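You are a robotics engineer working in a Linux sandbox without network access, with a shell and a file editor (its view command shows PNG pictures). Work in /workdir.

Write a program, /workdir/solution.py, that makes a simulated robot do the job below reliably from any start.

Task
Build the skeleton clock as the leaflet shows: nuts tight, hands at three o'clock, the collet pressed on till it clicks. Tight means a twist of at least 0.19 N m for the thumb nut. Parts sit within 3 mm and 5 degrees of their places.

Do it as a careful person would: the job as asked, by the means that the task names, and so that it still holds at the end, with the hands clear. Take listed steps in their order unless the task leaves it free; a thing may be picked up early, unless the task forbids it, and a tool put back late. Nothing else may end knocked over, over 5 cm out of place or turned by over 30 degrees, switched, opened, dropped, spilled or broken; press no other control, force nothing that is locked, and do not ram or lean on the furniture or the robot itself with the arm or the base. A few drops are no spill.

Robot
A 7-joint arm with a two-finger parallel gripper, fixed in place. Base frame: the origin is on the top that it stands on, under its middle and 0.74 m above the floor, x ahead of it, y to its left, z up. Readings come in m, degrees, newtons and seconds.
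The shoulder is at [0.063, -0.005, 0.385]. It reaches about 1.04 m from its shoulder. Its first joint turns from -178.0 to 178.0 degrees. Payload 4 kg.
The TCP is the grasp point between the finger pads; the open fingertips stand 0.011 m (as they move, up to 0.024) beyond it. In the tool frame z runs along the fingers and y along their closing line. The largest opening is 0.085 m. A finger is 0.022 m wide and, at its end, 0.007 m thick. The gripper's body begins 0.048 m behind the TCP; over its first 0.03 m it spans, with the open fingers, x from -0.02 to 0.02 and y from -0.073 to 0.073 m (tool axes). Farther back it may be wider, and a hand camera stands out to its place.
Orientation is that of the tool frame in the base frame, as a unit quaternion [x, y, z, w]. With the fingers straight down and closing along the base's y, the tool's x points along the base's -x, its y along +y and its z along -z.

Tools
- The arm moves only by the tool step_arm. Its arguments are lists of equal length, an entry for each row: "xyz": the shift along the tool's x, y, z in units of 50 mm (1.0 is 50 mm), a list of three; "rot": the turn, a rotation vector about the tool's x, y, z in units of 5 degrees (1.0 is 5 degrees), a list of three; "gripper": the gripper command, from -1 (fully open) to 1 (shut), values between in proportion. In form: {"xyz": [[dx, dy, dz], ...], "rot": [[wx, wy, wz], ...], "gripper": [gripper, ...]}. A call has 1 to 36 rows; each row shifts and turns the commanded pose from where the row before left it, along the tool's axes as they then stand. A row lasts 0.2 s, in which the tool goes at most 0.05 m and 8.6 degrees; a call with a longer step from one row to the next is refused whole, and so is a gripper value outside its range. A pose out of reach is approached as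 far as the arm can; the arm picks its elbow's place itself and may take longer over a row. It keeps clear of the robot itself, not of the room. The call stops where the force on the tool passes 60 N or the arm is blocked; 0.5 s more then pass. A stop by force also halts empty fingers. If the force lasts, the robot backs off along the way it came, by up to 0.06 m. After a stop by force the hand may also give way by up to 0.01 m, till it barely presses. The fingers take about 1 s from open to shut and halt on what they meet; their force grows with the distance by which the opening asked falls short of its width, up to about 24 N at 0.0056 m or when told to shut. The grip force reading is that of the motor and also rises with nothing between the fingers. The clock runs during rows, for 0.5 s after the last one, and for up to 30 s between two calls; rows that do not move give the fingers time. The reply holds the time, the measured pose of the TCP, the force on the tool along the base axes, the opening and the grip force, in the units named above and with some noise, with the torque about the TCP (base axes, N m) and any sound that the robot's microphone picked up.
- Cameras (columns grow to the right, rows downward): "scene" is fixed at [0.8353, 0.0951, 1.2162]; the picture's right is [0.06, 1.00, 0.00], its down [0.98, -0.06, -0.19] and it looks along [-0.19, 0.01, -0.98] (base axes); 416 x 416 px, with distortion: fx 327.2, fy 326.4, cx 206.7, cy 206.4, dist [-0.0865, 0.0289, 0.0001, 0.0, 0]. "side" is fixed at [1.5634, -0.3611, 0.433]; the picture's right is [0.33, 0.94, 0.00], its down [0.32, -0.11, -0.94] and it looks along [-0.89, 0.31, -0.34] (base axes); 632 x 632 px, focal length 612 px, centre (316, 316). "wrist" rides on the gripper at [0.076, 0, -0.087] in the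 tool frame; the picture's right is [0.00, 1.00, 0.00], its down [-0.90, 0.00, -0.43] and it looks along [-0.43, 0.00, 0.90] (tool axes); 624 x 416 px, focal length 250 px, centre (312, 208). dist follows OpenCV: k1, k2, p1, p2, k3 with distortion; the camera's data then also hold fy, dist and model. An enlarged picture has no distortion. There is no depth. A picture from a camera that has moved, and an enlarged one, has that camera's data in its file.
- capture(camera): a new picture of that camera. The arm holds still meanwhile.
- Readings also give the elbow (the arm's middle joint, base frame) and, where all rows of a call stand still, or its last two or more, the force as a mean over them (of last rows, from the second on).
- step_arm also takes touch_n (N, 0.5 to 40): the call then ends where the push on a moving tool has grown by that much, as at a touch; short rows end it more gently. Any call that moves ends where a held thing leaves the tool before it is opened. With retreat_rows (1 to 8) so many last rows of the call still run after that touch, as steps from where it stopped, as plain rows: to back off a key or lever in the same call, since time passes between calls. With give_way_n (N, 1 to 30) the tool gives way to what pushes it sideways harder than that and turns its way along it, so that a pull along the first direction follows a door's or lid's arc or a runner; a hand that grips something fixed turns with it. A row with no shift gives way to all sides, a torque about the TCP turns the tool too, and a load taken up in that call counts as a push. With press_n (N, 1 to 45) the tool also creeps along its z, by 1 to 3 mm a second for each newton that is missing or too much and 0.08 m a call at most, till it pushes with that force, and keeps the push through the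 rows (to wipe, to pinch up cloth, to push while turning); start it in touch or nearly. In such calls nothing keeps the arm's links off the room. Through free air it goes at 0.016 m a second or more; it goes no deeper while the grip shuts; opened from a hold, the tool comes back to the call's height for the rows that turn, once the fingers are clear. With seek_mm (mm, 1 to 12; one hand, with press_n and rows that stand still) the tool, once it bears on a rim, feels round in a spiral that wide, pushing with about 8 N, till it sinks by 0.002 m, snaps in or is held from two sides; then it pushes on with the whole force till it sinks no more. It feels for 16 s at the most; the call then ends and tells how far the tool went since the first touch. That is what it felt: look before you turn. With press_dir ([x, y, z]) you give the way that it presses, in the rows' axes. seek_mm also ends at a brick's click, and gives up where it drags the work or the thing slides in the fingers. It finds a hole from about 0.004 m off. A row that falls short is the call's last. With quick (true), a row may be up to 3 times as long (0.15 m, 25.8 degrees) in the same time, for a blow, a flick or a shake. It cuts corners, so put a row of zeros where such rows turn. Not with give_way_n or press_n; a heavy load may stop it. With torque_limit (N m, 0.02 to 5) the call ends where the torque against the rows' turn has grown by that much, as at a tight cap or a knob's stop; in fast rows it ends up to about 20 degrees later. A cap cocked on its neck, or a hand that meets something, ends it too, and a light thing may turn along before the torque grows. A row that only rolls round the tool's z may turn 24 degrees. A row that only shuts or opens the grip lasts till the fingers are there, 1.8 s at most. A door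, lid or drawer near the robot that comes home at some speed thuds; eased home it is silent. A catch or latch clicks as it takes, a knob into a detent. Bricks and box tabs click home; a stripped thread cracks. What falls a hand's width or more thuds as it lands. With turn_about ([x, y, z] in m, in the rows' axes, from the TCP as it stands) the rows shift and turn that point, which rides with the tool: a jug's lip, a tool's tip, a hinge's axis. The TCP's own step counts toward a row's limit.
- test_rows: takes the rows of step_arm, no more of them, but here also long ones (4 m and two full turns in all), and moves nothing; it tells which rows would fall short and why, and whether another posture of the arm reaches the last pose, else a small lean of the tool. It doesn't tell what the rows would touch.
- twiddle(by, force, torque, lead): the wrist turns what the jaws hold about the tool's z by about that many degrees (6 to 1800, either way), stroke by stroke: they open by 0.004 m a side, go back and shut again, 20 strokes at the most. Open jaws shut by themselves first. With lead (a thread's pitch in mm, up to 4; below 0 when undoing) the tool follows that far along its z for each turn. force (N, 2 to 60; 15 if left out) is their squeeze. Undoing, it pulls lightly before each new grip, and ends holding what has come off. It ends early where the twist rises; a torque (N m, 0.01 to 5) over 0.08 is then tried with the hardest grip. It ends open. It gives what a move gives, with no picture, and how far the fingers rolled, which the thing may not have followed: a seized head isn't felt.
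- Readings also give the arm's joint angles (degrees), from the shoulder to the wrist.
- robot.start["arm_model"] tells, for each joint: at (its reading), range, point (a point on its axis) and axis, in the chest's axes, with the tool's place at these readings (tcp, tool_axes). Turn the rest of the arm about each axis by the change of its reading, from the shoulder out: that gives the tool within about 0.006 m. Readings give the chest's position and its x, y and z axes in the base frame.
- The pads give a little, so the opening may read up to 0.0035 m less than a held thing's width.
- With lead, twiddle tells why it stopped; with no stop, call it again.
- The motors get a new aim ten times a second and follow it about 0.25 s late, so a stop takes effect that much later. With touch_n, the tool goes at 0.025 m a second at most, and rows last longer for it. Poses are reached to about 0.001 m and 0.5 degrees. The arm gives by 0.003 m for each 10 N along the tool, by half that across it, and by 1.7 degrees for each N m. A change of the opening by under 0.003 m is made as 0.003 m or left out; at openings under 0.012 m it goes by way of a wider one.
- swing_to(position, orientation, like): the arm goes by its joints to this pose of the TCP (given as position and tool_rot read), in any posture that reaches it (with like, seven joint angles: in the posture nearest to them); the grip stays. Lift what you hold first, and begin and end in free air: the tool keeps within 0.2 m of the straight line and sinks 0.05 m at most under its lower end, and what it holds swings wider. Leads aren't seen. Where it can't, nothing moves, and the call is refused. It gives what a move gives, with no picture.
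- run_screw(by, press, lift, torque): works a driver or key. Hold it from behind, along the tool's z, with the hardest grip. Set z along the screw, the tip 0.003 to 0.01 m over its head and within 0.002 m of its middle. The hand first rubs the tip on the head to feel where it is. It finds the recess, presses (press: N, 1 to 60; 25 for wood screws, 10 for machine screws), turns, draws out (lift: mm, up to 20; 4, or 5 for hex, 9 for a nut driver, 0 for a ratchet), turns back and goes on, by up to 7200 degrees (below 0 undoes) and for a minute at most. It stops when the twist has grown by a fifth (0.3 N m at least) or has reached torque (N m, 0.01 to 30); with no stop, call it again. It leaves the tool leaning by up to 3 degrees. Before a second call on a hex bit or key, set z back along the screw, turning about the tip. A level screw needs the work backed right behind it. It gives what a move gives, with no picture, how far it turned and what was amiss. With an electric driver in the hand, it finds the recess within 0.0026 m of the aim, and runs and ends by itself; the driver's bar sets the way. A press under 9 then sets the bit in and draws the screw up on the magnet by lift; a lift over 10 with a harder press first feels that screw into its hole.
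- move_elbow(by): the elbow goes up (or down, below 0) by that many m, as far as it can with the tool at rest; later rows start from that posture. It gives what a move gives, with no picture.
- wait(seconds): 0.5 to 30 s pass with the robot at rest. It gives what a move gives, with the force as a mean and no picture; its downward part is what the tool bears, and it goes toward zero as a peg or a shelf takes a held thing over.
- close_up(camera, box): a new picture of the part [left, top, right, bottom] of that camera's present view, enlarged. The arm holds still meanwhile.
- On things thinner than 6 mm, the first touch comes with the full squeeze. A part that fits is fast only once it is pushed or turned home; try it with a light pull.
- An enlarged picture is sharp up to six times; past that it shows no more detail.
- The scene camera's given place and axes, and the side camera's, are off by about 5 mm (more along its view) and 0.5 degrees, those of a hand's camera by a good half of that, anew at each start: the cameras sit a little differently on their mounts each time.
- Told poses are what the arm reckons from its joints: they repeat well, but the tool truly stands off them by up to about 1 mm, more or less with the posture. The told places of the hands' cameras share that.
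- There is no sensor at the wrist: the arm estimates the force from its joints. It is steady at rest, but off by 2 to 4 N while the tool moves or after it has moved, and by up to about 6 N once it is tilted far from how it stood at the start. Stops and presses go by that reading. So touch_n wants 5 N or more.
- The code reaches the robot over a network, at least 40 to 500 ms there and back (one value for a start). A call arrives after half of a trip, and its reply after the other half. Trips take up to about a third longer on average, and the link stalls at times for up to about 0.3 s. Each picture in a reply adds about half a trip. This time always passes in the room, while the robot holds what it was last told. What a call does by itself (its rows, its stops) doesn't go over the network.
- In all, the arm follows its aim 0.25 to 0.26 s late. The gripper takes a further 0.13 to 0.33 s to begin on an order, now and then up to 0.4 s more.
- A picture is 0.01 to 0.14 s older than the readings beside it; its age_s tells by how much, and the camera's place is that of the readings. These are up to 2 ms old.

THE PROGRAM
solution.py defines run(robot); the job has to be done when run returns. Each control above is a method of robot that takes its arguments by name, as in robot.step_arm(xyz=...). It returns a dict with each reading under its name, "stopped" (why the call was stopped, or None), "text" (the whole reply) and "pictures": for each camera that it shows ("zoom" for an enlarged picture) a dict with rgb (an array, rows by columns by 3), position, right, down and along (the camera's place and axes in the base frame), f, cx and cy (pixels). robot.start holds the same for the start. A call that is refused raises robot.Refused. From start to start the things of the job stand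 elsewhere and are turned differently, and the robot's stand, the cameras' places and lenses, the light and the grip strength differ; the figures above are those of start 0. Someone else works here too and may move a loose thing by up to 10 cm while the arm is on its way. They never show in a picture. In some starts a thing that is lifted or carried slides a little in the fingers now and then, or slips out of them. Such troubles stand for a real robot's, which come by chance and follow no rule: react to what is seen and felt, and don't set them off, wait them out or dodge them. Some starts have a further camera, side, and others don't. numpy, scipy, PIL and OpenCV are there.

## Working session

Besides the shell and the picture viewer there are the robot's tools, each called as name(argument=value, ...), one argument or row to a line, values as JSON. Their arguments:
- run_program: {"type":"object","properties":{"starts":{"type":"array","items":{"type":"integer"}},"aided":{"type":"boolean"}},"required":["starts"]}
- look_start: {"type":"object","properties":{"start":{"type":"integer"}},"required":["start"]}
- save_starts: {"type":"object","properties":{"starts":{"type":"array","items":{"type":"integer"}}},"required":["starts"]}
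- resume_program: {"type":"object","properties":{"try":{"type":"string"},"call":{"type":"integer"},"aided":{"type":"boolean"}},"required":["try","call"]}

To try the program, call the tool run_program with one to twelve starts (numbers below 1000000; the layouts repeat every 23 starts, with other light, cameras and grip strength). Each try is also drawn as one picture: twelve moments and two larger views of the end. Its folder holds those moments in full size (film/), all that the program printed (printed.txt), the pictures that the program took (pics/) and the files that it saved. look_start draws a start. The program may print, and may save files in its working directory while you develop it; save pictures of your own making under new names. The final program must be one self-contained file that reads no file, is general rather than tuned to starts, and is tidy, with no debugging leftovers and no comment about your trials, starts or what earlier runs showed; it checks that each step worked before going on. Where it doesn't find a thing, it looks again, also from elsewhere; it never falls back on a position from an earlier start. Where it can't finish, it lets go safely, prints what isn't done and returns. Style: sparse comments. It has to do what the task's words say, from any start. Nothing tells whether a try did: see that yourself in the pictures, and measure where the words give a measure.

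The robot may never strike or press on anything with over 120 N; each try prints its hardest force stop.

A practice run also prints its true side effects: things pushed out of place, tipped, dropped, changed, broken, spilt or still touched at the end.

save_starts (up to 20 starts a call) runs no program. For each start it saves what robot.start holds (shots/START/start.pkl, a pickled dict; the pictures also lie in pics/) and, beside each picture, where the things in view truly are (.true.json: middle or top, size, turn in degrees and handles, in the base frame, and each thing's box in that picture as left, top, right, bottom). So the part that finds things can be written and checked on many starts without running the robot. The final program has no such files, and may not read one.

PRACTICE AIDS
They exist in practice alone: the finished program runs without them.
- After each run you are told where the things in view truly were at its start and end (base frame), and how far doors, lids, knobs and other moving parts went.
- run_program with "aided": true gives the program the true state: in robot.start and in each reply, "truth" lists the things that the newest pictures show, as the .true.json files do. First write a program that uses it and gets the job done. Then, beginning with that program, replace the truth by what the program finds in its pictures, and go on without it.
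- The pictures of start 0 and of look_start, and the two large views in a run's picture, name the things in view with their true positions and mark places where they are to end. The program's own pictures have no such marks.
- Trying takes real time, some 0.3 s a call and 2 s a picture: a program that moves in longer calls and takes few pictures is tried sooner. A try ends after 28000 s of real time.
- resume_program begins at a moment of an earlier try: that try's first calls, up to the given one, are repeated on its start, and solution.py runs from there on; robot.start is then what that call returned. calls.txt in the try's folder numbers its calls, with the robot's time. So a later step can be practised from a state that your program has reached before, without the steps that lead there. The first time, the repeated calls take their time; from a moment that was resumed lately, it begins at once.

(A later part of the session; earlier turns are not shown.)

```bash
cd /workdir; cat src/c_arm.py src/d_plan.py
```

```text
# ---------------------------------------------------------------- the arm

SHOULDER, UPPER_ARM, FOREARM, HAND = np.array([60.0, 0, 385]), 421.0, 314.0, 310.0
MOUNT = frame(np.array([[0, 1, 0], [-0.9028, 0, -0.43], [-0.43, 0, 0.9028]]).T, (76.2, 0, -86.5))
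OPEN, PAD = 85.0, 11.0


class Setback(Exception):
    """A step did not work out; the job takes it up again."""


class Missing(Exception):
    """A part is nowhere to be seen."""


def tool_at(point, heading, tilt, roll=0.0):
    """The camera's side faces heading; the fingers lean that way by tilt and across it by roll."""
    return at(*point) @ rz(heading) @ rx(180 + roll) @ ry(tilt)


def azimuth(point):
    return bearing(point[:2] - SHOULDER[:2])


def polar(T):
    """A tool pose as azimuth, radius, height, heading from the azimuth, tilt and roll."""
    tilt, roll = np.degrees([np.arctan2(T[2, 0], -T[2, 2]), np.arcsin(np.clip(-T[2, 1], -1, 1))])
    heading = wrap(bearing(T[:2, 1]) + 90 - azimuth(T[:, 3]))
    return np.array([azimuth(T[:, 3]), flat(T[:3, 3] - SHOULDER), T[2, 3], heading, tilt, roll])


def from_polar(turn, radius, height, heading=0.0, tilt=0.0, roll=0.0):
    return tool_at(carry(at(*SHOULDER[:2]) @ rz(turn), (radius, 0, height)), turn + heading, tilt, roll)


def reachable(T):
    wrist = T[:3, 3] - HAND * T[:3, 2] - SHOULDER
    span = norm(wrist)
    if not 254 < span < UPPER_ARM + FOREARM - 12 or abs(polar(T)[3]) > 155:
        return False
    droop = np.arccos((FOREARM ** 2 + span ** 2 - UPPER_ARM ** 2) / (2 * FOREARM * span))
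    slope = np.arcsin(wrist[2] / span) - droop
    forearm = np.r_[np.cos(slope) * wrist[:2] / norm(wrist[:2]), np.sin(slope)]
    return forearm @ T[:3, 2] > np.cos(np.radians(108))


def fingertip(width):
    """How far the fingertips stand beyond the TCP."""
    return 11 + np.sqrt(57.15 ** 2 - (width / 2 - 5.35) ** 2) - 43.4


def hand_boxes(narrow, wide):
    """The room that the hand takes at openings from narrow to wide: corners in (x, |y|, z)."""
    a, b, tip = narrow / 2, wide / 2, fingertip(narrow)
    links = np.linspace((b + 32, tip - 37), (max(b + 32, 68), tip - 78), 4)
    return np.array([
        [(-PAD, a, tip - 38), (PAD, b + 8, tip)],
        [(-PAD, a, tip - 38), (PAD, b + 14, tip - 11)],
        [(-20, a, -63), (20, b + 14, tip - 37)],
        *[[(-14, a, -98), (14, y, z)] for y, z in links],
        [(-38, 0, -140), (38, 43, -63)],
        [(-64, 0, -125), (98, 20, -72)],
        [(0, 0, -172), (80, 48, -138)],
        [(-48, 0, -360), (48, 48, -140)]])


@lru_cache(maxsize=None)
def finger_shape(width):
    s = Shape(1.0, None)
    for (x0, y0, z0), (x1, y1, z1) in hand_boxes(width, width)[:-3]:
        for a, b in ((y0, y1), (-y1, -y0)):
            s.block(np.array([(x0, a), (x1, a), (x1, b), (x0, b)]), z0, z1)
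    return s


def gaps(boxes, points):
    """The distance of each point, given in the tool's frame, from the nearest box."""
    q = np.c_[points[:, 0], np.abs(points[:, 1]), points[:, 2]][:, None]
    return norm(np.maximum(np.maximum(boxes[:, 0] - q, q - boxes[:, 1]), 0), axis=2).min(1)


def lowest(boxes, T):
    up = T[2, :3]
    return T[2, 3] + (np.minimum(boxes[:, 0] * up, boxes[:, 1] * up)[:, ::2].sum(1) - abs(up[1]) * boxes[:, 1, 1]).min()


class Arm:
    """The robot, in the frame that its hand camera measures in."""

    def __init__(self, robot):
        self.robot, self.skews, self.seating, self.opening = robot, [], np.eye(4), OPEN
        self.note(robot.start)

    def note(self, reply):
        self.reply = reply
        skew = np.median(self.skews[-9:], axis=0) if self.skews else 0
        self.T = frame(Rotation.from_quat(reply['tool_rot']).as_matrix(), 1000 * np.array(reply['position']) + skew)
        self.aim, self.width, self.push = self.T, 1000 * reply['grip_width'], reply['ft_force'][2]
        return reply

    def rows(self, poses, step=45.0, turn=8.0, rest=0):
        shifts, turns, T = [], [], self.aim
        for goal in poses:
            shift, spin = goal[:3, 3] - T[:3, 3], rotvec(inv(T) @ goal)
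            n = int(max(norm(shift) / step, norm(spin) / turn)) + 1
            for _ in range(n):
                shifts.append((shift @ T[:3, :3] / n / 50).tolist())
                turns.append((spin / n / 5).tolist())
                T = at(*shift / n) @ T @ rotor(spin / n)
        return shifts + [[0.0] * 3] * rest, turns + [[0.0] * 3] * rest

    def move(self, *poses, step=45.0, turn=8.0, rest=0, **guard):
        """Goes through the poses in straight lines; gives the reason if it was stopped."""
        shifts, turns = self.rows(poses, step, turn, rest)
        for i in range(0, len(shifts), 36):
            grip = [1 - 2 * self.opening / OPEN] * len(shifts[i:i + 36])
            self.note(self.robot.step_arm(xyz=shifts[i:i + 36], rot=turns[i:i + 36], gripper=grip, **guard))
            if self.reply['stopped']:
                return self.reply['stopped']
        if max(self.miss(poses[-1])) < 2.5:
            self.aim = midway(self.T, poses[-1])

    def shift(self, x=0.0, y=0.0, z=0.0, **how):
        return self.move(at(x, y, z) @ self.aim, **how)

    def miss(self, goal):
        return norm(goal[:3, 3] - self.T[:3, 3]), norm(rotvec(inv(self.T) @ goal))

    def settle(self, goal, within=0.5):
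        for _ in range(3):
            distance, angle = self.miss(goal)
            if distance < within and angle < 0.35:
                break
            self.move(goal, step=15, rest=2)

    def lower(self, depth, step=4.0):
        """Goes down till it bears on something; tells whether it does."""
        goal, idle = self.aim[2, 3] - depth, self.push
        for _ in range(4):
            height = self.T[2, 3]
            if not self.shift(z=goal - self.aim[2, 3], step=step, rest=2, touch_n=8):
                break
            if self.push > idle + 4 or self.T[2, 3] > height - 0.7:
                return True
        return self.push > idle + 2.5

    def straighten(self):
        """Raises the elbow where it has drifted aside."""
        if abs(self.reply['joint angles'][2]) > 30:
            self.note(self.robot.move_elbow(by=0.2))

    def unwind(self):
        """Rises and takes up the arm's usual posture."""
        self.shift(z=max(0, 380 - self.T[2, 3]))
        here, T = polar(self.T), from_polar(azimuth(self.T[:, 3]), 540, 380)
        self.move(*(from_polar(*pose) for pose in np.linspace(here, polar(T), 6)[1:]))
        self.note(self.robot.move_elbow(by=0.2))
        if max(self.miss(T)) > 5 or np.abs(self.reply['joint angles'])[[2, 4, 6]].max() > 45:
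            self.note(self.robot.swing_to(position=(T[:3, 3] / 1000).tolist(), like=[float(here[0]), 35, 0, 60, 0, 85, 0],
                                          orientation=Rotation.from_matrix(T[:3, :3]).as_quat().tolist()))

    def seek(self):
        """Feels round for a pin's way into the held thing."""
        self.shift(rest=3, press_n=8, seek_mm=4, press_dir=(-self.T[2, :3]).tolist())

    def press(self, force):
        """Pushes along the fingers; tells whether something clicked."""
        self.shift(rest=8, press_n=force)
        return any(sound in str(self.reply.get('heard')) for sound in ('click', 'snap'))

    def twiddle(self, angle, torque):
        """Screws a nut on; tells whether the twist rose to that torque."""
        self.note(self.robot.twiddle(by=angle, force=15, torque=torque, lead=1.0))
        self.opening = self.width
        return 'torque asked' in (self.reply['stopped'] or '')

    def grip(self, opening):
        self.opening = opening
        self.shift()

    def look(self, point=None, half=None):
        """A picture from the hand, enlarged to show about half mm around point."""
        box = np.array([0, 0, 624, 416])
        if point is not None:
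            view = Picture(np.zeros((1, 1, 3)), 250, (312, 208), self.T @ MOUNT)
            size = np.clip(half * view.f / max(view.depth(point), 30), 42, 208) * np.array([1.5, 1])
            middle = np.clip(view.project(point), size, box[2:] - size)
            box = np.round(np.r_[middle - size, middle + size])
        picture = Picture.taken(self.robot.close_up(camera='wrist', box=[int(v) for v in box])['pictures']['zoom'])
        self.T = picture.T @ inv(MOUNT)
        self.skews.append(self.T[:3, 3] - 1000 * np.array(self.reply['position']))
        picture.T = picture.T @ self.seating
        picture.blockers = [(finger_shape(round(self.width)), self.T)]
        return picture

    def overview(self):
        tiles = []
        for u, v in 136 * np.indices((3, 3)).reshape(2, -1).T:
            reply = self.robot.close_up(camera='scene', box=[int(u), int(v), int(u) + 144, int(v) + 144])
            tiles.append(Picture.taken(reply['pictures']['zoom']))
        return stitched(tiles)


# ---------------------------------------------------------------- planning

# A place to pinch: its middle, its width, how far the fingers may pass it, the normal of its faces if flat.
Hold = namedtuple('Hold', 'point width depth normal', defaults=[None])
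HUB = Hold((0, 0, 40), 12, 10)
BOSS = [Hold((0, 0, 6.3), 14, 4.5), Hold((0, 0, 8.3), 14, 3), Hold((0, 0, 5), 10, 4.5, UP)]
HOLDS = {
    'pillar': [Hold((0, 0, 36), 15.8, 14), Hold((0, 0, 42), 15.8, 7), Hold((0, 0, 24), 48, 6, UP)],
    'nut': [Hold((0, 0, 7), 24.8, 4.5), Hold((0, 0, 5.9), 11.7, 7, UP)],
    'collet': [Hold((0, 0, 6), 13.8, 4.5), Hold((0, 0, 6.1), 12.2, 4.5, UP)],
    'barrel': [HUB, Hold((0, 0, 15.3), 71.4, 7)], 'copper gear': [HUB, Hold((0, 0, 22), 61.4, 7)],
    'brass gear': [HUB, Hold((0, 0, 27), 51.4, 7)], 'escape gear': [HUB, Hold((0, 0, 32), 43, 7)],
    'anchor': [HUB, Hold((0, 0, 16), 12, 10)], 'bell': [Hold((0, 0, 24.5), 14, 3), Hold((0, 0, 4), 51.4, 3)],
    'hour hand': BOSS, 'minute hand': BOSS, 'plate': [Hold((0, -22, 2), 12, 4.5, (1, 0, 0))],
    'ring': [Hold((0, -22.7, 8.5), 6, 4.5, (1, 0, 0)), *[Hold((x, 0, 8.5), 6, 4.5, (0, 1, 0)) for x in (-23, 23)]],
}
PLAY = 7.0
DEPTHS = [(11, 14), (11, 10), (11, 7), (11, 4.5), (8, 6), (8, 4.5), (11, 3), (6, 4.5), (8, 3), (5, 3), (4, 2)]
MOST_TILT = {'nut': 3, 'plate': 27, 'ring': 27}


@lru_cache(maxsize=None)
def bulk(name):
    shape = SHAPES[name]
    _, first = np.unique(np.floor(shape.cloud[:, :3] / (1.6 * shape.pitch)), axis=0, return_index=True)
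    return shape.cloud[first, :3]


def stand_points():
    plate = np.mgrid[0:134:7, -128:223:7, 68:101:16].reshape(3, -1).T
    column = [circle(30) * 55 + (60, 0, z) for z in range(100, 440, 15)]
    foot = [circle(100) * 125 + (0, 0, z) for z in range(0, 68, 10)]
    return np.concatenate([plate, *column, *foot])


class Thing:
    def __init__(self, name, T, doubt=5.0):
        self.name, self.shape, self.T, self.doubt = name, SHAPES[name], T, doubt
        self.fitted, self.moved, self.trouble = False, False, 0

    @property
    def middle(self):
        return carry(self.T, self.shape.middle)

    @property
    def points(self):
        return carry(self.T, bulk(self.name))

    def obstacle(self, snug):
        """Its points, and the margin to keep from them; in a snug place the leaflet's edges may be brushed."""
        if self.name == 'tray':
            return self.points - 2.5 * UP, 2.0
        if self.name == 'leaflet' and snug:
            return self.middle + 0.96 * (self.points - self.middle), 0.0
        return self.points, 0.0 if snug else self.doubt + 4 * (self.name == 'leaflet')


def clearance(places, thing):
    return flat(places[:, None] - thing.points[::3]).min(1)


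class Room:
    """What the hand has to keep clear of."""
    STAND = stand_points()

    def __init__(self, things=(), bumps=(), snug=False):
        self.parts = [(self.STAND, 4.0)] + [(bump, 1.0) for bump in bumps] + [t.obstacle(snug) for t in things]
        self.balls = np.array([(*p.mean(0), norm(p - p.mean(0), axis=1).max() + margin) for p, margin in self.parts])

    def crowding(self, T, boxes, least=0.7, easy=8.0):
        """A cost for nearness to things, infinite where the hand comes nearer than least."""
        back, cost = inv(T), 0.0
        low, high = boxes[:, 0].min(0), boxes[:, 1].max(0)
        low[1] = -high[1]
        for i in np.nonzero(gaps(boxes, carry(back, self.balls[:, :3])) < self.balls[:, 3] + easy)[0]:
            points, margin = carry(back, self.parts[i][0]), self.parts[i][1]
            points = points[((points > low - easy - margin) & (points < high + easy + margin)).all(1)]
            gap = gaps(boxes, points).min(initial=1e3) - margin
            if gap < least:
                return np.inf
            cost += max(0, easy - gap) ** 2 / 8
        return cost

    def clear(self, T, boxes, least):
        return self.crowding(T, boxes, least, least) < np.inf

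    def in_sight(self, eye, point):
        ray = eye - point
        for points, _ in self.parts:
            along = (points - point) @ ray / (ray @ ray)
            if ((norm(points - point - np.outer(along, ray), axis=1) < 14) & (along > 0.25) & (along < 1)).any():
                return False
        return True

    def route(self, start, goal, boxes):
        """Poses from start to goal: up, across at the lowest height that is clear, and down."""
        def column(end, height):
            """Where to go up or down, so as to miss the stand's overhang."""
            for out in (0, 15, 30, 50, 80):
                foot = end + (0, out, 0, 0, 0, 0)
                if all(stand.clear(from_polar(*foot[:2], z, *foot[3:]), boxes, 0.5) for z in np.linspace(end[2], height, 6)):
                    return foot
            return end

        stand, ends = Room(), (polar(start), polar(goal))
        least = 75 if flat(goal[:, 3] - start[:, 3]) > 160 else 18
        for height in max(start[2, 3], goal[2, 3]) + np.array([0, 20, 45, 75, 110, 150, 200, 260]):
            a, b = (column(end, height) for end in ends)
            change = np.abs(b - a) * (np.radians(max(a[1], b[1])), 1, 0, 5, 5, 5)
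            n = int(max(norm(change[:2]), norm(change[3:])) / 38) + 1
            across = [from_polar(*c[:2], height, *c[3:]) for c in np.linspace(a, b, n + 1)]
            if all(lowest(boxes, T) > least and self.clear(T, boxes, 10) for T in across[1:-1]):
                if all(self.clear(T, boxes, 0.5) for T in (across[0], across[-1])):
                    break
        way_out, way_in = ([from_polar(*foot)] if foot[1] > end[1] else [] for foot, end in zip((a, b), ends))
        return way_out + across + way_in + [goal]


def squared(held, hold):
    """The pose in the tool that a thing takes once the fingers have shut on it."""
    axis = held[:3, :3] @ (UP if hold.normal is None else hold.normal)
    aligned = axis * ((1, 0, 1) if hold.normal is None else (0, 1, 0))
    point = carry(held, hold.point)
    turn = Rotation.align_vectors([aligned], [axis])[0].as_matrix()
    return frame(turn, point * (1, 0, 1)) @ at(*-point) @ held


class Grasp:
    """A tool pose at a thing, with the thing's pose in the tool and where it is to go."""

    def __init__(self, thing, hold, tool):
        self.thing, self.hold, self.tool, self.held = thing, hold, tool, inv(tool) @ thing.T
        span = hold.width + 2 * hold.depth * np.tan(np.radians(norm(rotvec(squared(self.held, hold) @ inv(self.held)))))
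        self.opening = float(np.clip(span + PLAY, 14, OPEN))
        self.boxes = hand_boxes(min(span + 2.2, OPEN), self.opening + 1)
        self.origin, self.tries, self.doubted = thing.T, 0, False
        self.cost = self.goal = self.aside = None

    def retreat(self, gap):
        """The way back along the fingers till their tips are that far short of the thing."""
        points = carry(self.held, bulk(self.thing.name))
        return at(z=points[np.abs(points[:, 0]) < 25, 2].min() - gap - fingertip(self.hold.width))


def awkwardness(T):
    heading, tilt, roll = polar(T)[3:]
    return (heading / 50) ** 2 + (1 + abs(heading) / 90) * abs(tilt) / 8 + abs(roll)


def pinch(thing, hold, floor, heading, tilt, roll):
    """The deepest grasp from that direction that is clear of the thing's other pieces and of the floor."""
    for across, depth in DEPTHS:
        if depth <= hold.depth and (across == PAD or tilt):
            offset = at((PAD - across) * np.sign(tilt), 0, depth - fingertip(hold.width))
            grasp = Grasp(thing, hold, tool_at(carry(thing.T, hold.point), heading, tilt, roll) @ offset)
            if not reachable(grasp.tool):
                break
            if lowest(grasp.boxes, grasp.tool) > floor + 1.4:
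                if gaps(grasp.boxes, carry(grasp.held, bulk(thing.name))).min() > 0.5:
                    grasp.cost = 0.5 * (PAD - across) + 6 * (1 - depth / hold.depth)
                    grasp.held = squared(grasp.held, hold)
                    return grasp


def headings(thing, hold, roll):
    """The headings from which the hold can be pinched with that roll."""
    if hold.normal is not None:
        normal = thing.T[:3, :3] @ hold.normal
        return [bearing(normal) + a for a in (-90, 90) if abs(normal[2]) < 0.5 and abs(roll) < 10]
    if 12 < lean(thing.T) < 168:
        return [bearing(thing.T[:2, 2]) + a for a in (0, 180) if abs(roll) < 10]
    tippable = thing.name == 'pillar' and thing.points[:, 2].min() < 4 and abs(roll) > 10
    return [azimuth(thing.middle) + a for a in range(-150, 151, 15) if tippable or not roll]


def grasps(thing, room, tilt, roll):
    floor = min(thing.points[:, 2].min(), TRAY_TOP + 1) if thing.name == 'plate' else thing.points[:, 2].min()
    for rank, hold in enumerate(HOLDS[thing.name]):
        if rank and lean(thing.T) < 12 and thing.name not in ('ring', 'pillar'):
            break
        for heading in headings(thing, hold, roll):
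            grasp = pinch(thing, hold, floor, heading, tilt, roll)
            if grasp and reachable(at(z=22) @ grasp.tool):
                grasp.cost += 3 * rank + awkwardness(grasp.tool) + room.crowding(grasp.tool, grasp.boxes)
                passing = at(z=22) @ grasp.tool, at(z=50) @ grasp.tool, grasp.tool @ grasp.retreat(25)
                if grasp.cost < np.inf and all(room.clear(T, grasp.boxes, 0.7) for T in passing):
                    yield grasp


def seats(pose, grasp):
    """The poses that will do for the held thing at its seat."""
    return [pose @ rz(a) for a in range(0, 360, 360 if grasp.thing.shape.period == 360 else 15)]


def rests(spots, slant, grasp):
    """Poses in which the held thing rests on one of the spots, leaning by slant, or else as it lay."""
    across, poses = grasp.held[1, :3] * (1, 1, 0), []
    if slant is None:
        attitudes = [frame(grasp.origin[:3, :3])]
    else:
        attitudes = [rotor(a * across / norm(across)) for a in {slant, -slant} if norm(across) > 0.5]
    for T in attitudes:
        T = rz(-90 - bearing((T @ inv(grasp.held))[:2, 1])) @ T @ at(*-grasp.thing.shape.middle)
        T = at(z=-carry(T, bulk(grasp.thing.name))[:, 2].min()) @ T
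        if (T @ inv(grasp.held))[2, 2] < -0.4:
            poses += [at(*spot) @ rz(azimuth(spot) + a) @ T for spot in spots for a in range(-90, 91, 30)]
    return poses


def best_goal(grasp, goals, room, most_tilt):
    """The cost and the pose of the handiest of these goals for the held thing."""
    best, back = (np.inf, None), inv(grasp.held)
    for cost, i in sorted((awkwardness(goal @ back), i) for i, goal in enumerate(goals)):
        T = goals[i] @ back
        if cost > best[0] or 180 - lean(T) > most_tilt:
            break
        floor = carry(goals[i], bulk(grasp.thing.name))[:, 2].min() - 10 * (grasp.thing.name == 'plate')
        if reachable(T) and reachable(at(z=70) @ T) and lowest(grasp.boxes, T) > floor + 0.7:
            best = min(best, (cost + room.crowding(T, grasp.boxes), goals[i]), key=lambda pair: pair[0])
    return best


def plan(thing, poses, ways, room, now):
    """The handiest grasp for the first of the ways, each (goals, most tilt), that has one."""
    @lru_cache(maxsize=None)
    def options(tilt, roll):
        found = [grasp for T in poses for grasp in grasps(Thing(thing.name, T), room, tilt, roll)]
        for grasp in found:
            grasp.cost += abs(polar(grasp.tool)[3] - polar(now)[3]) / 60
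        return sorted(found, key=lambda grasp: grasp.cost)[:None if thing.shape.period == 360 else 4 * len(poses)]

    slants = product(range(-50, 66, 5), (0, -5, 5, -9, 9, -22, 22, -29, 29))
    slants = sorted((abs(tilt) / (4 if lean(thing.T) < 12 else 8) + abs(roll), tilt, roll) for tilt, roll in slants)
    for aside, (goals, most_tilt) in enumerate(ways):
        least, best = np.inf, None
        for bound, tilt, roll in slants:
            for grasp in options(tilt, roll) if bound < least else ():
                if grasp.cost < least:
                    cost, grasp.goal = best_goal(grasp, goals(grasp), room, most_tilt)
                    if grasp.cost + cost < least:
                        least, best = grasp.cost + cost, grasp
        if best:
            thing.T, best.thing, best.aside, best.cost = best.origin, thing, bool(aside), least
            return best
```

```bash
cd /workdir; sed -n 1,125p src/b_vision.py
```

```text
# ---------------------------------------------------------------- seeing

class Picture:
    """A picture with its camera; blockers are the (shape, pose) pairs known to stand in view."""

    def __init__(self, rgb, f, centre, T, blockers=()):
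        self.rgb, self.f, self.centre, self.T, self.blockers = rgb, f, np.array(centre, float), T, list(blockers)
        self.sizes, self.tints, self.claimed = {}, {}, np.zeros(rgb.shape[:2], bool)

    @classmethod
    def taken(cls, shot):
        u, _, v = np.linalg.svd(np.array([shot['right'], shot['down'], shot['along']]).T)
        T = frame(u @ v, 1000 * np.array(shot['position']))
        return cls(shot['rgb'], shot['f'], (shot['cx'] - 0.5, shot['cy'] - 0.5), T)

    def project(self, points):
        q = (np.asarray(points) - self.T[:3, 3]) @ self.T[:3, :3]
        return q[..., :2] / np.maximum(q[..., 2:], 1) * self.f + self.centre

    def depth(self, points):
        return (np.asarray(points) - self.T[:3, 3]) @ self.T[:3, 2]

    def meet(self, uv, height):
        """Where a pixel's ray comes down to that height."""
        ray = self.T[:3, :3] @ (*(uv - self.centre) / self.f, 1)
        return self.T[:3, 3] + ray * (height - self.T[2, 3]) / min(ray[2], -0.05)

    def value(self, image, points):
        uv = self.project(points)
        u, v = np.round(uv * self.shows(uv)[:, None]).astype(int).T
        return image[v, u] * self.shows(uv)

    def copy(self):
        return Picture(self.rgb, self.f, self.centre, self.T, self.blockers)

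    def shows(self, uv, rim=3):
        return ((uv >= rim) & (uv < np.array(self.rgb.shape[1::-1]) - rim - 1)).all(-1)

    def scaled(self, point, grain):
        """The picture shrunk so that a pixel is about grain wide at point."""
        k = min(0, round(3 * np.log2(max(self.depth(point), 30) / self.f / grain)))
        if k not in self.sizes:
            scale = 2 ** (k / 3)
            rgb = cv2.resize(self.rgb, None, fx=scale, fy=scale, interpolation=cv2.INTER_AREA)
            self.sizes[k] = Picture(rgb, self.f * scale, (self.centre + 0.5) * scale - 0.5, self.T)
            self.sizes[k].blank(self.claimed)
        self.sizes[k].T, self.sizes[k].blockers = self.T, self.blockers
        return self.sizes[k]

    def blank(self, mask):
        if mask.any():
            self.claimed |= cv2.resize(np.uint8(mask), self.rgb.shape[1::-1], interpolation=cv2.INTER_NEAREST) > 0
            for view in self.sizes.values():
                view.blank(self.claimed)

    def claim(self, shape, T):
        """Takes the pixels of a thing that is found out of later searches."""
        view = self.scaled(carry(T, shape.middle), shape.pitch * 0.7)
        self.blank(cv2.dilate(view.stencil(carry(T, shape.cloud[:, :3])), np.ones((5, 5) if shape.pitch < 3 else (2, 2), np.uint8)))

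    def claim_hull(self, points):
        hull = cv2.convexHull(np.int32(np.clip(self.project(points), -9999, 9999)))
        self.blank(cv2.fillConvexPoly(np.zeros(self.claimed.shape, np.uint8), hull, 1))

    @cached_property
    def tone(self):
        """Colours with the shadows lifted and the hues weighed up."""
        tone = cv2.GaussianBlur(16 * np.sqrt(self.rgb + np.float32(10)), (0, 0), 0.8)
        return (1.22 * tone - 0.64 * tone.mean(2, keepdims=True)).astype(np.float32)

    @property
    def gradients(self):
        return cv2.Sobel(self.tone, -1, 1, 0, scale=1 / 8), cv2.Sobel(self.tone, -1, 0, 1, scale=1 / 8)

    @cached_property
    def field(self):
        """The doubled direction of the edge at each pixel, of length 1 where it is plain."""
        gx, gy = self.gradients
        xx, yy, xy = (gx * gx).sum(2), (gy * gy).sum(2), (gx * gy).sum(2)
        return cv2.GaussianBlur(np.dstack([xx - yy, 2 * xy]) / (xx + yy + 4)[..., None], (0, 0), 0.9)

    def tinted(self, tint):
        if tint not in self.tints:
            level = np.log(self.rgb + np.float32(8)) @ np.float32(tint)
            usual = np.median(level[::4, ::4][~self.claimed[::4, ::4]] if not self.claimed[::4, ::4].all() else level)
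            hued = tint in (BRASS, BLUE)
            self.tints[tint] = np.clip((level - np.clip(usual, -0.2, 0.2) - 0.2) / 0.45, 0, 1) if hued else level - usual
        return self.tints[tint]

    def outline(self, shape, T):
        """The shape's visible edge points, with their pixels and their normals in the picture."""
        eye = self.T[:3, 3]
        points, tangents = shape.outline(carry(inv(T), eye), self.depth(T[:3, 3]) / self.f)
        points = carry(T, points)
        uv = self.project(points)
        step = self.project(points + 0.1 * tangents @ T[:3, :3].T) - uv
        length = norm(step, axis=1)
        keep = self.shows(uv) & (length * self.depth(points) > 0.025 * self.f)
        for other, where in self.blockers:
            if other is not shape or norm(where[:3, 3] - T[:3, 3]) > shape.radius:
                keep[keep] = ~other.hides(carry(inv(where), points[keep]), carry(inv(where), eye))
        return points[keep], uv[keep], step[keep, ::-1] * (-1, 1) / length[keep, None]

    def nearest_edges(self, uv, normals, spread):
        """For each point, the distance along its normal to the likeliest edge, and a weight."""
        reach = np.arange(-int(3 * spread) - 3, int(3 * spread) + 4)
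        line = uv[:, None] + reach[:, None] * normals[:, None]
        aside = normals[:, None, ::-1] * (1, -1)
        profile = sum(cv2.remap(self.tone, np.float32(line + k * aside), None, cv2.INTER_LINEAR,
                                borderMode=cv2.BORDER_REPLICATE) for k in (-1.5, 0, 1.5)) / 3
        slope = norm(profile[:, 2:] - profile[:, :-2], axis=2) / 2
        a, b, c = slope[:, :-2], slope[:, 1:-1], slope[:, 2:]
        peak = (b >= a) & (b > c)
        offset = reach[2:-2] + peak * 0.5 * (a - c) / np.minimum(a - 2 * b + c, -1e-6)
        weight = peak * b * b / (b * b + 4) * np.exp(-0.5 * (offset / spread) ** 2)
        best = np.arange(len(uv)), weight.argmax(1)
        return offset[best], weight[best]

    def stencil(self, points, corner=(0, 0), size=None):
        """The pixels that these skin points cover, in a window of the picture."""
        mask = np.zeros(size or self.rgb.shape[:2], np.uint8)
        u, v = np.round(self.project(points) - corner).astype(int).T
        inside = (u >= 0) & (v >= 0) & (u < mask.shape[1]) & (v < mask.shape[0])
```

```bash
cd /workdir; cat src/e_bench.py
```

```text
# ---------------------------------------------------------------- finding things

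# A step of the leaflet: the part, its seat on the slate, and the top of the pins that it goes over.
Step = namedtuple('Step', 'name seat top')
STEPS = [
    *[Step('pillar', at(*spot, SLATE_TOP), 79) for spot in STUDS],
    Step('barrel', at(*BARREL, SLATE_TOP), 77),
    Step('copper gear', at(*CENTRE, SLATE_TOP), 108),
    Step('brass gear', at(*THIRD, SLATE_TOP), 71),
    Step('escape gear', at(*ESCAPE, SLATE_TOP), 71),
    Step('anchor', at(*ANCHOR, SLATE_TOP + 1), 71),
    Step('plate', at(z=PLATE_TOP - 4), 108),
    Step('bell', at(*POST, 36), 68),
    *[Step('nut', at(*spot, PLATE_TOP), 79) for spot in STUDS],
    Step('ring', at(z=PLATE_TOP + 0.5), 108),
    Step('hour hand', at(z=78.8) @ rz(-90), 108),
    Step('minute hand', at(z=88.5), 108),
    Step('collet', at(z=99.8), 108),
]
KIT = Counter([step.name for step in STEPS] + ['slate', 'leaflet', 'tray', 'tray'])
LOOKALIKES = [('pillar', 'nut', 'collet'), ('barrel', 'copper gear', 'brass gear'),
              ('anchor', 'hour hand', 'minute hand'), ('escape gear', 'bell'), ('plate',), ('ring',)]
TINTED, SMALL = sum(LOOKALIKES[:3], ()), sum(LOOKALIKES[:4], ())


def parallax(point, A, B):
    a, b = A[:3, 3] - point, B[:3, 3] - point
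    return np.degrees(np.arctan2(norm(np.cross(a, b)), a @ b))


class Bench:
    """Keeps track of what lies where, and moves the hand among it."""

    def __init__(self, robot):
        self.arm, self.things, self.bumps, self.mirages = Arm(robot), [], [], []
        self.slate = self.grasp = self.drift = self.spots = None
        self.surveys = 0

    def room(self, without=None, snug=False):
        return Room([t for t in self.things if t is not without], self.bumps, snug)

    def named(self, name):
        return [t for t in self.things if t.name == name and not t.fitted]

    def support(self, point):
        for thing, low, high, top in ([(self.slate, (-75, -99), (75, 150), SLATE_TOP)] * bool(self.slate) +
                                      [(tray, (-137, -160), (137, 160), TRAY_TOP) for tray in self.named('tray')]):
            place = carry(inv(thing.T), point)[:2]
            if (place > low).all() and (place < high).all():
                return top
        return 0.0

    def boxes(self):
        boxes = hand_boxes(0, max(self.arm.width, self.arm.opening))
        if self.grasp:
            points = carry(self.grasp.held, bulk(self.grasp.thing.name))
            points[:, 1] = np.abs(points[:, 1])
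            boxes = np.r_[boxes, [[points.min(0) * (1, 0, 1), points.max(0)]]]
        return boxes

    def check_grip(self):
        if self.grasp and self.arm.width < 2:
            thing, place, self.grasp = self.grasp.thing, self.arm.T[:3, 3], None
            thing.T, thing.doubt = at(*place[:2], self.support(place)) @ at(*-thing.shape.middle * (1, 1, 0)), 15.0
            self.arm.opening = 40
            raise Setback(f'the {thing.name} slipped out')

    def travel(self, goal):
        arm = self.arm
        for _ in range(2):
            arm.straighten()
            route = self.room(self.grasp and self.grasp.thing).route(arm.aim, goal, self.boxes())
            stopped = arm.move(*route, step=40, rest=3)
            self.check_grip()
            if not stopped and max(arm.miss(goal)) < 3.5:
                return
            arm.unwind()
        raise Setback('the arm did not get there')

    def look(self, point=None, half=None):
        picture = self.arm.look(point, half)
        if self.grasp:
            self.grasp.thing.T = self.arm.T @ self.grasp.held
        near = self.arm.T[:3, 3] if point is None else point
        picture.blockers += [(t.shape, t.T) for t in self.things if t.doubt <= 1 and t.name not in ('tray', 'leaflet')
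                             and norm(t.middle - near) < t.shape.radius + 90]
        return picture

    def view(self, point, half, distance=100, unlike=None):
        """A picture of what lies around point, from another direction than that of the camera unlike."""
        def cost(T):
            return awkwardness(T) + self.arm.miss(T)[1] / 40 + self.arm.miss(T)[0] / 200 + norm(T[:3, 3] - point) / 15

        self.arm.opening = self.arm.opening if self.grasp else 60
        room, boxes = self.room(self.grasp and self.grasp.thing), self.boxes()
        poses = [tool_at(point, azimuth(point) + heading, tilt) @ at(-15, side, -distance - more)
                 for heading in range(-90, 91, 30) for tilt in (-15, 0, 15, 30, 45)
                 for side in (-85, 85) for more in (0, 40, 90, 150)]
        for T in sorted(poses, key=cost):
            if unlike is None or parallax(point, T @ MOUNT, unlike) > 28:
                if reachable(T) and lowest(boxes, T) > 40 and room.clear(T, boxes, 10):
                    if room.in_sight((T @ MOUNT)[:3, 3], point):
                        self.travel(T)
                        return self.look(point, half)
        raise Setback('no place to look from')

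    # -- from afar

    def gather(self, picture, names, centre, radius, surplus, fallen=False):
        """Looks for those things of the named kinds that are not accounted for."""
        missing = [name for name in (KIT - Counter(t.name for t in self.things)).elements() if name in names]
        cells = (busy_cells if fallen else grid_cells)(picture, missing, centre, radius)
        for _, name, T in discover(picture, missing, cells, surplus, fallen):
            thing = Thing(name, T)
            height = self.support(thing.middle) if name in HOLDS else 0
            height += 12 * (name == 'plate' and height == TRAY_TOP) + thing.middle[2] - thing.points[:, 2].min()
            thing.T = at(*picture.meet(picture.project(thing.middle), height) - thing.middle) @ T
            self.things.append(thing)

    def gather_rest(self, picture, names, centre, radius):
        """Looks for plain steel and for what has fallen over, wherever the hand is not in the way."""
        from_hand = picture.depth(self.arm.T[:3, 3]) < 200
        for low, high in hand_boxes(0, self.arm.width)[:-3] if from_hand else self.boxes():
            for side in (-1, 1):
                corners = np.array(list(product(*zip(low - 4, high + 4)))) * (1, side, 1)
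                picture.claim_hull(carry(self.arm.T, corners))
        self.gather(picture, names, centre, radius, -0.1, fallen=True)

    def survey(self):
        """Takes stock with the fixed camera, the arm drawn back."""
        self.travel(from_polar((np.clip(azimuth(self.arm.T[:, 3]), -40, 40), -55, 55)[self.surveys % 3], 240, 450))
        self.surveys += 1
        picture = self.arm.overview()
        if self.drift is not None:
            picture.T = self.drift @ picture.T
        for thing in list(self.things):
            settled = thing.fitted or thing.name == 'peg' or thing is self.slate and thing.doubt < 5
            if not settled and not (self.grasp and thing is self.grasp.thing):
                score, T = search(picture, thing.shape, [thing.T], 25)[0]
                if score < 0.8 * plain(thing.name) or flat(T[:, 3] - thing.T[:, 3]) > 12:
                    self.things.remove(thing)
        self.claim(picture, [t for t in self.things if t.name in ('leaflet', 'slate')])
        self.gather(picture, ['slate', 'leaflet'], (450, 0), 700, 0.05)
        if self.slate not in self.things:
            self.adopt_slate()
        table, within = table_mask(picture, self.slate.T)
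        bare, middle = picture.copy(), self.slate.middle
        for view in (picture, bare):
            view.blank(~within)
        self.claim(bare, self.named('tray'))
        self.gather(bare, ['tray'], middle, 500, 0)
        parts = [t for t in self.things + self.mirages if t.name in HOLDS]
        self.claim(picture, parts)
        self.gather(picture, ['plate', 'ring'], middle, 650, 0.1)
        self.gather(picture, TINTED, middle, 700, 0.05)
        picture.claim_hull(Room.STAND)
        self.gather_rest(picture, SMALL, middle, 700)
        self.chart(picture, table)

    def adopt_slate(self):
        if not self.named('slate'):
            self.things += [self.slate] * bool(self.slate)
            raise Setback('the slate is not in view')
        found = self.named('slate')[0]
        if self.slate:
            self.move_clock(found.T @ inv(self.slate.T))
        self.slate = found

    @staticmethod
    def claim(picture, things):
        for thing in things:
            picture.claim(thing.shape, thing.T)

    def chart(self, picture, table):
        """Notes places to put things down, each with the radius that is free around it."""
        grid = np.array([from_polar(a, r, 0)[:3, 3] for r in range(300, 621, 20) for a in np.arange(-120, 121, 1200 / r)])
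        free = picture.value(cv2.distanceTransform(np.uint8(table), cv2.DIST_L2, 3), grid) * picture.depth(grid) / picture.f
        for tray in self.named('tray'):
            inset = ((137, 160) - np.abs(carry(inv(tray.T), grid)[:, :2])).min(1)
            grid[inset > 0, 2], free[inset > 0] = TRAY_TOP, inset[inset > 0]
        for thing in self.things:
            if thing.name != 'tray':
                free = np.minimum(free, clearance(grid, thing) - 25 * (lean(thing.T) > 7))
        free = np.minimum(free, flat(grid[:, None] - Room.STAND[::9]).min(1) - 110)
        self.spots = np.c_[grid, free][free > 12]

    def free_spots(self, thing):
        spots, free = self.spots[:, :3], self.spots[:, 3]
        for other in self.things:
            if other is not thing and other.name != 'tray':
                free = np.minimum(free, clearance(spots, other))
        spare, chosen = free - flat(bulk(thing.name) - thing.shape.middle).max(), []
        for i in np.argsort(flat(spots - thing.middle) / 30 + 2 * spots[:, 2] - np.minimum(spare, 30)):
            if spare[i] > 8 and len(chosen) < 4 and all(norm(spots[i] - spot) > 60 for spot in chosen):
                chosen.append(spots[i])
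        return chosen

    def scan(self, point, name):
        """Looks for a missing part with the hand's camera."""
        point = np.r_[point[:2], 0]
        picture = self.view(point, None, 230)
        self.claim(picture, [t for t in self.things + self.mirages if t.name not in ('slate', 'tray')])
        self.gather_rest(picture, [name], point, 170)

    def find(self, name):
        """Looks all round till a loose part of that kind is known; tells whether one is."""
        ahead = azimuth(self.slate.middle)
        places = [from_polar(ahead + a, r, 0)[:3, 3] for r, step in ((480, 28), (720, 19), (270, 45))
                  for a in step * np.array([0, 1, -1, 2, -2, 3, -3])]
        sweep = [self.survey, self.survey] + [partial(self.scan, place, name) for place in places]
        for look in sweep + [self.mirages.clear, self.survey]:
            if not self.named(name):
                with suppress(Setback):
                    look()
        return bool(self.named(name))

    # -- the slate

    @property
    def landmark(self):
        """The piece of the clock that shows best where it stands."""
        return next((t for t in self.things if t.name == 'plate' and t.fitted), self.slate)

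    def move_clock(self, shift):
        for thing in self.things:
            if thing.fitted or thing is self.slate:
                thing.T = shift @ thing.T

    def clock_stays(self, picture, T):
        here, nearby = (search(picture, self.landmark.shape, [T], reach, 0.4)[0][0] for reach in (2, 40))
        return here > 0.4 and nearby < here + 0.15

    def calibrate(self):
        """Measures where the clock stands, and how the camera sits on the hand, from several sides."""
        mark, arm, pictures = self.landmark, self.arm, []
        middle = carry(self.slate.T, (0, 30, 40))
        for heading, tilt, side in ((0, 0, 100), (-65, 0, 0), (0, 14, 0), (65, 0, 0), (0, 0, -100), (0, -12, 0)):
            T = tool_at(middle, azimuth(middle) + heading, tilt) @ at(-35, side, -165)
            while not self.room(self.grasp and self.grasp.thing).clear(T, self.boxes(), 15):
                T = at(z=20) @ T
            if reachable(T):
                self.travel(T)
                pictures.append(self.look(middle, 150))
        turns, before = [mark.T @ rz(a) for a in (-2, 0, 2)], pictures[0].T
        starts = [mark.T] + [search(picture, mark.shape, turns, 35, 0.3)[0][1] for picture in pictures]
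        T = max((fit(pictures, mark.shape, T, FLAT, 2.5, 1.2) for T in starts), key=partial(rate, pictures, mark.shape))
        mount = freedom((3,) * 3, (0.2,) * 3) if self.drift is None else None
        T = fit(pictures, mark.shape, T, freedom((10, 10, 0.4), (0.03, 0.03, 5)), 3.0, mount=mount)
        if sum(self.clock_stays(picture, T) for picture in pictures) < len(pictures) - 1:
            self.slate.doubt = 5.0
            self.survey()
            raise Setback('the slate has moved')
        guess = mark.middle
        self.move_clock(T @ inv(mark.T))
        arm.seating, self.slate.doubt = arm.seating @ inv(before) @ pictures[0].T, 0.0
        if self.drift is None:
            self.drift = at(*(mark.middle - guess)[:2])
            self.spots[:, :3] = carry(self.drift, self.spots[:, :3])
            for thing in self.things:
                if thing is not mark:
                    thing.T = self.drift @ thing.T

    # -- from close by

    def refresh(self, picture, thing):
        """Brings the loose things around this one up to date."""
        for other in sorted(self.things, key=lambda t: -t.shape.radius):
            near = norm(other.middle - thing.middle) < other.shape.radius + 70
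            if near and other.doubt > 1 and other not in (thing, self.slate):
                coarse = min(1, 2.5 / other.shape.grain)
                T = search(picture, other.shape, [other.T], 12, coarse)[0][1]
                T = fit([picture], other.shape, T, FLAT, other.shape.grain * coarse, 0.5)
                if rate([picture], other.shape, T) > plain(other.name):
                    other.T, other.doubt = T, 1.0

    def identify(self, thing):
        """Settles from close by what the thing is and how it lies; gives the pictures."""
        def best(options):
            return max(((rate(pictures, SHAPES[name], T) / plain(name) + 0.03 * (name == thing.name), name, T)
                        for name, T in options), key=lambda option: option[0])

        spot, reach = np.r_[thing.middle[:2], thing.points[:, 2].min()], 18 + max(thing.doubt, 4)
        thing.doubt, half = max(thing.doubt, 5.0), max(75, thing.shape.radius + 30)
        names = next(group for group in LOOKALIKES if thing.name in group)
        pictures = [self.view(thing.middle, half, 100 + thing.shape.radius / 3)]
        self.refresh(pictures[0], thing)
        options = [(name, upright_near(pictures[0], SHAPES[name], spot, reach)) for name in names]
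        score, name, T = best(options)
        if (score < 1.3 or lean(thing.T) > 7 or name == 'collet') and name in SMALL:
            if score < 1.3 or name == thing.name:
                options += [(kind, T) for kind in {name, thing.name} for T in fallen_near(pictures[0], SHAPES[kind], spot, reach)]
            score, name, T = best(options)
            if score > 0.8:
                pictures.append(self.view(carry(T, SHAPES[name].middle), half, unlike=pictures[0].T))
                score, name, T = best([(kind, triangulate(pictures, SHAPES[kind], T)) for kind, T in options])
        if score < 0.95:
            self.things.remove(thing)
            self.mirages.append(thing)
            self.scan(spot, thing.name)
            raise Setback(f'the {thing.name} is not where it was')
        thing.T, thing.doubt = T, 1.5
        if name != thing.name:
            self.rename(thing, name)
            raise Setback(f'that is the {name}')
        return pictures

    def rename(self, thing, name):
        """Gives the thing its true name; another that bore it wrongly takes the old one."""
        doubtful = [other for other in self.named(name) if other.doubt > 1]
        if sum(other.name == name for other in self.things) >= KIT[name] and doubtful:
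            self.things.remove(doubtful[-1])
            self.things.append(Thing(thing.name, doubtful[-1].T))
        thing.name, thing.shape = name, SHAPES[name]
```

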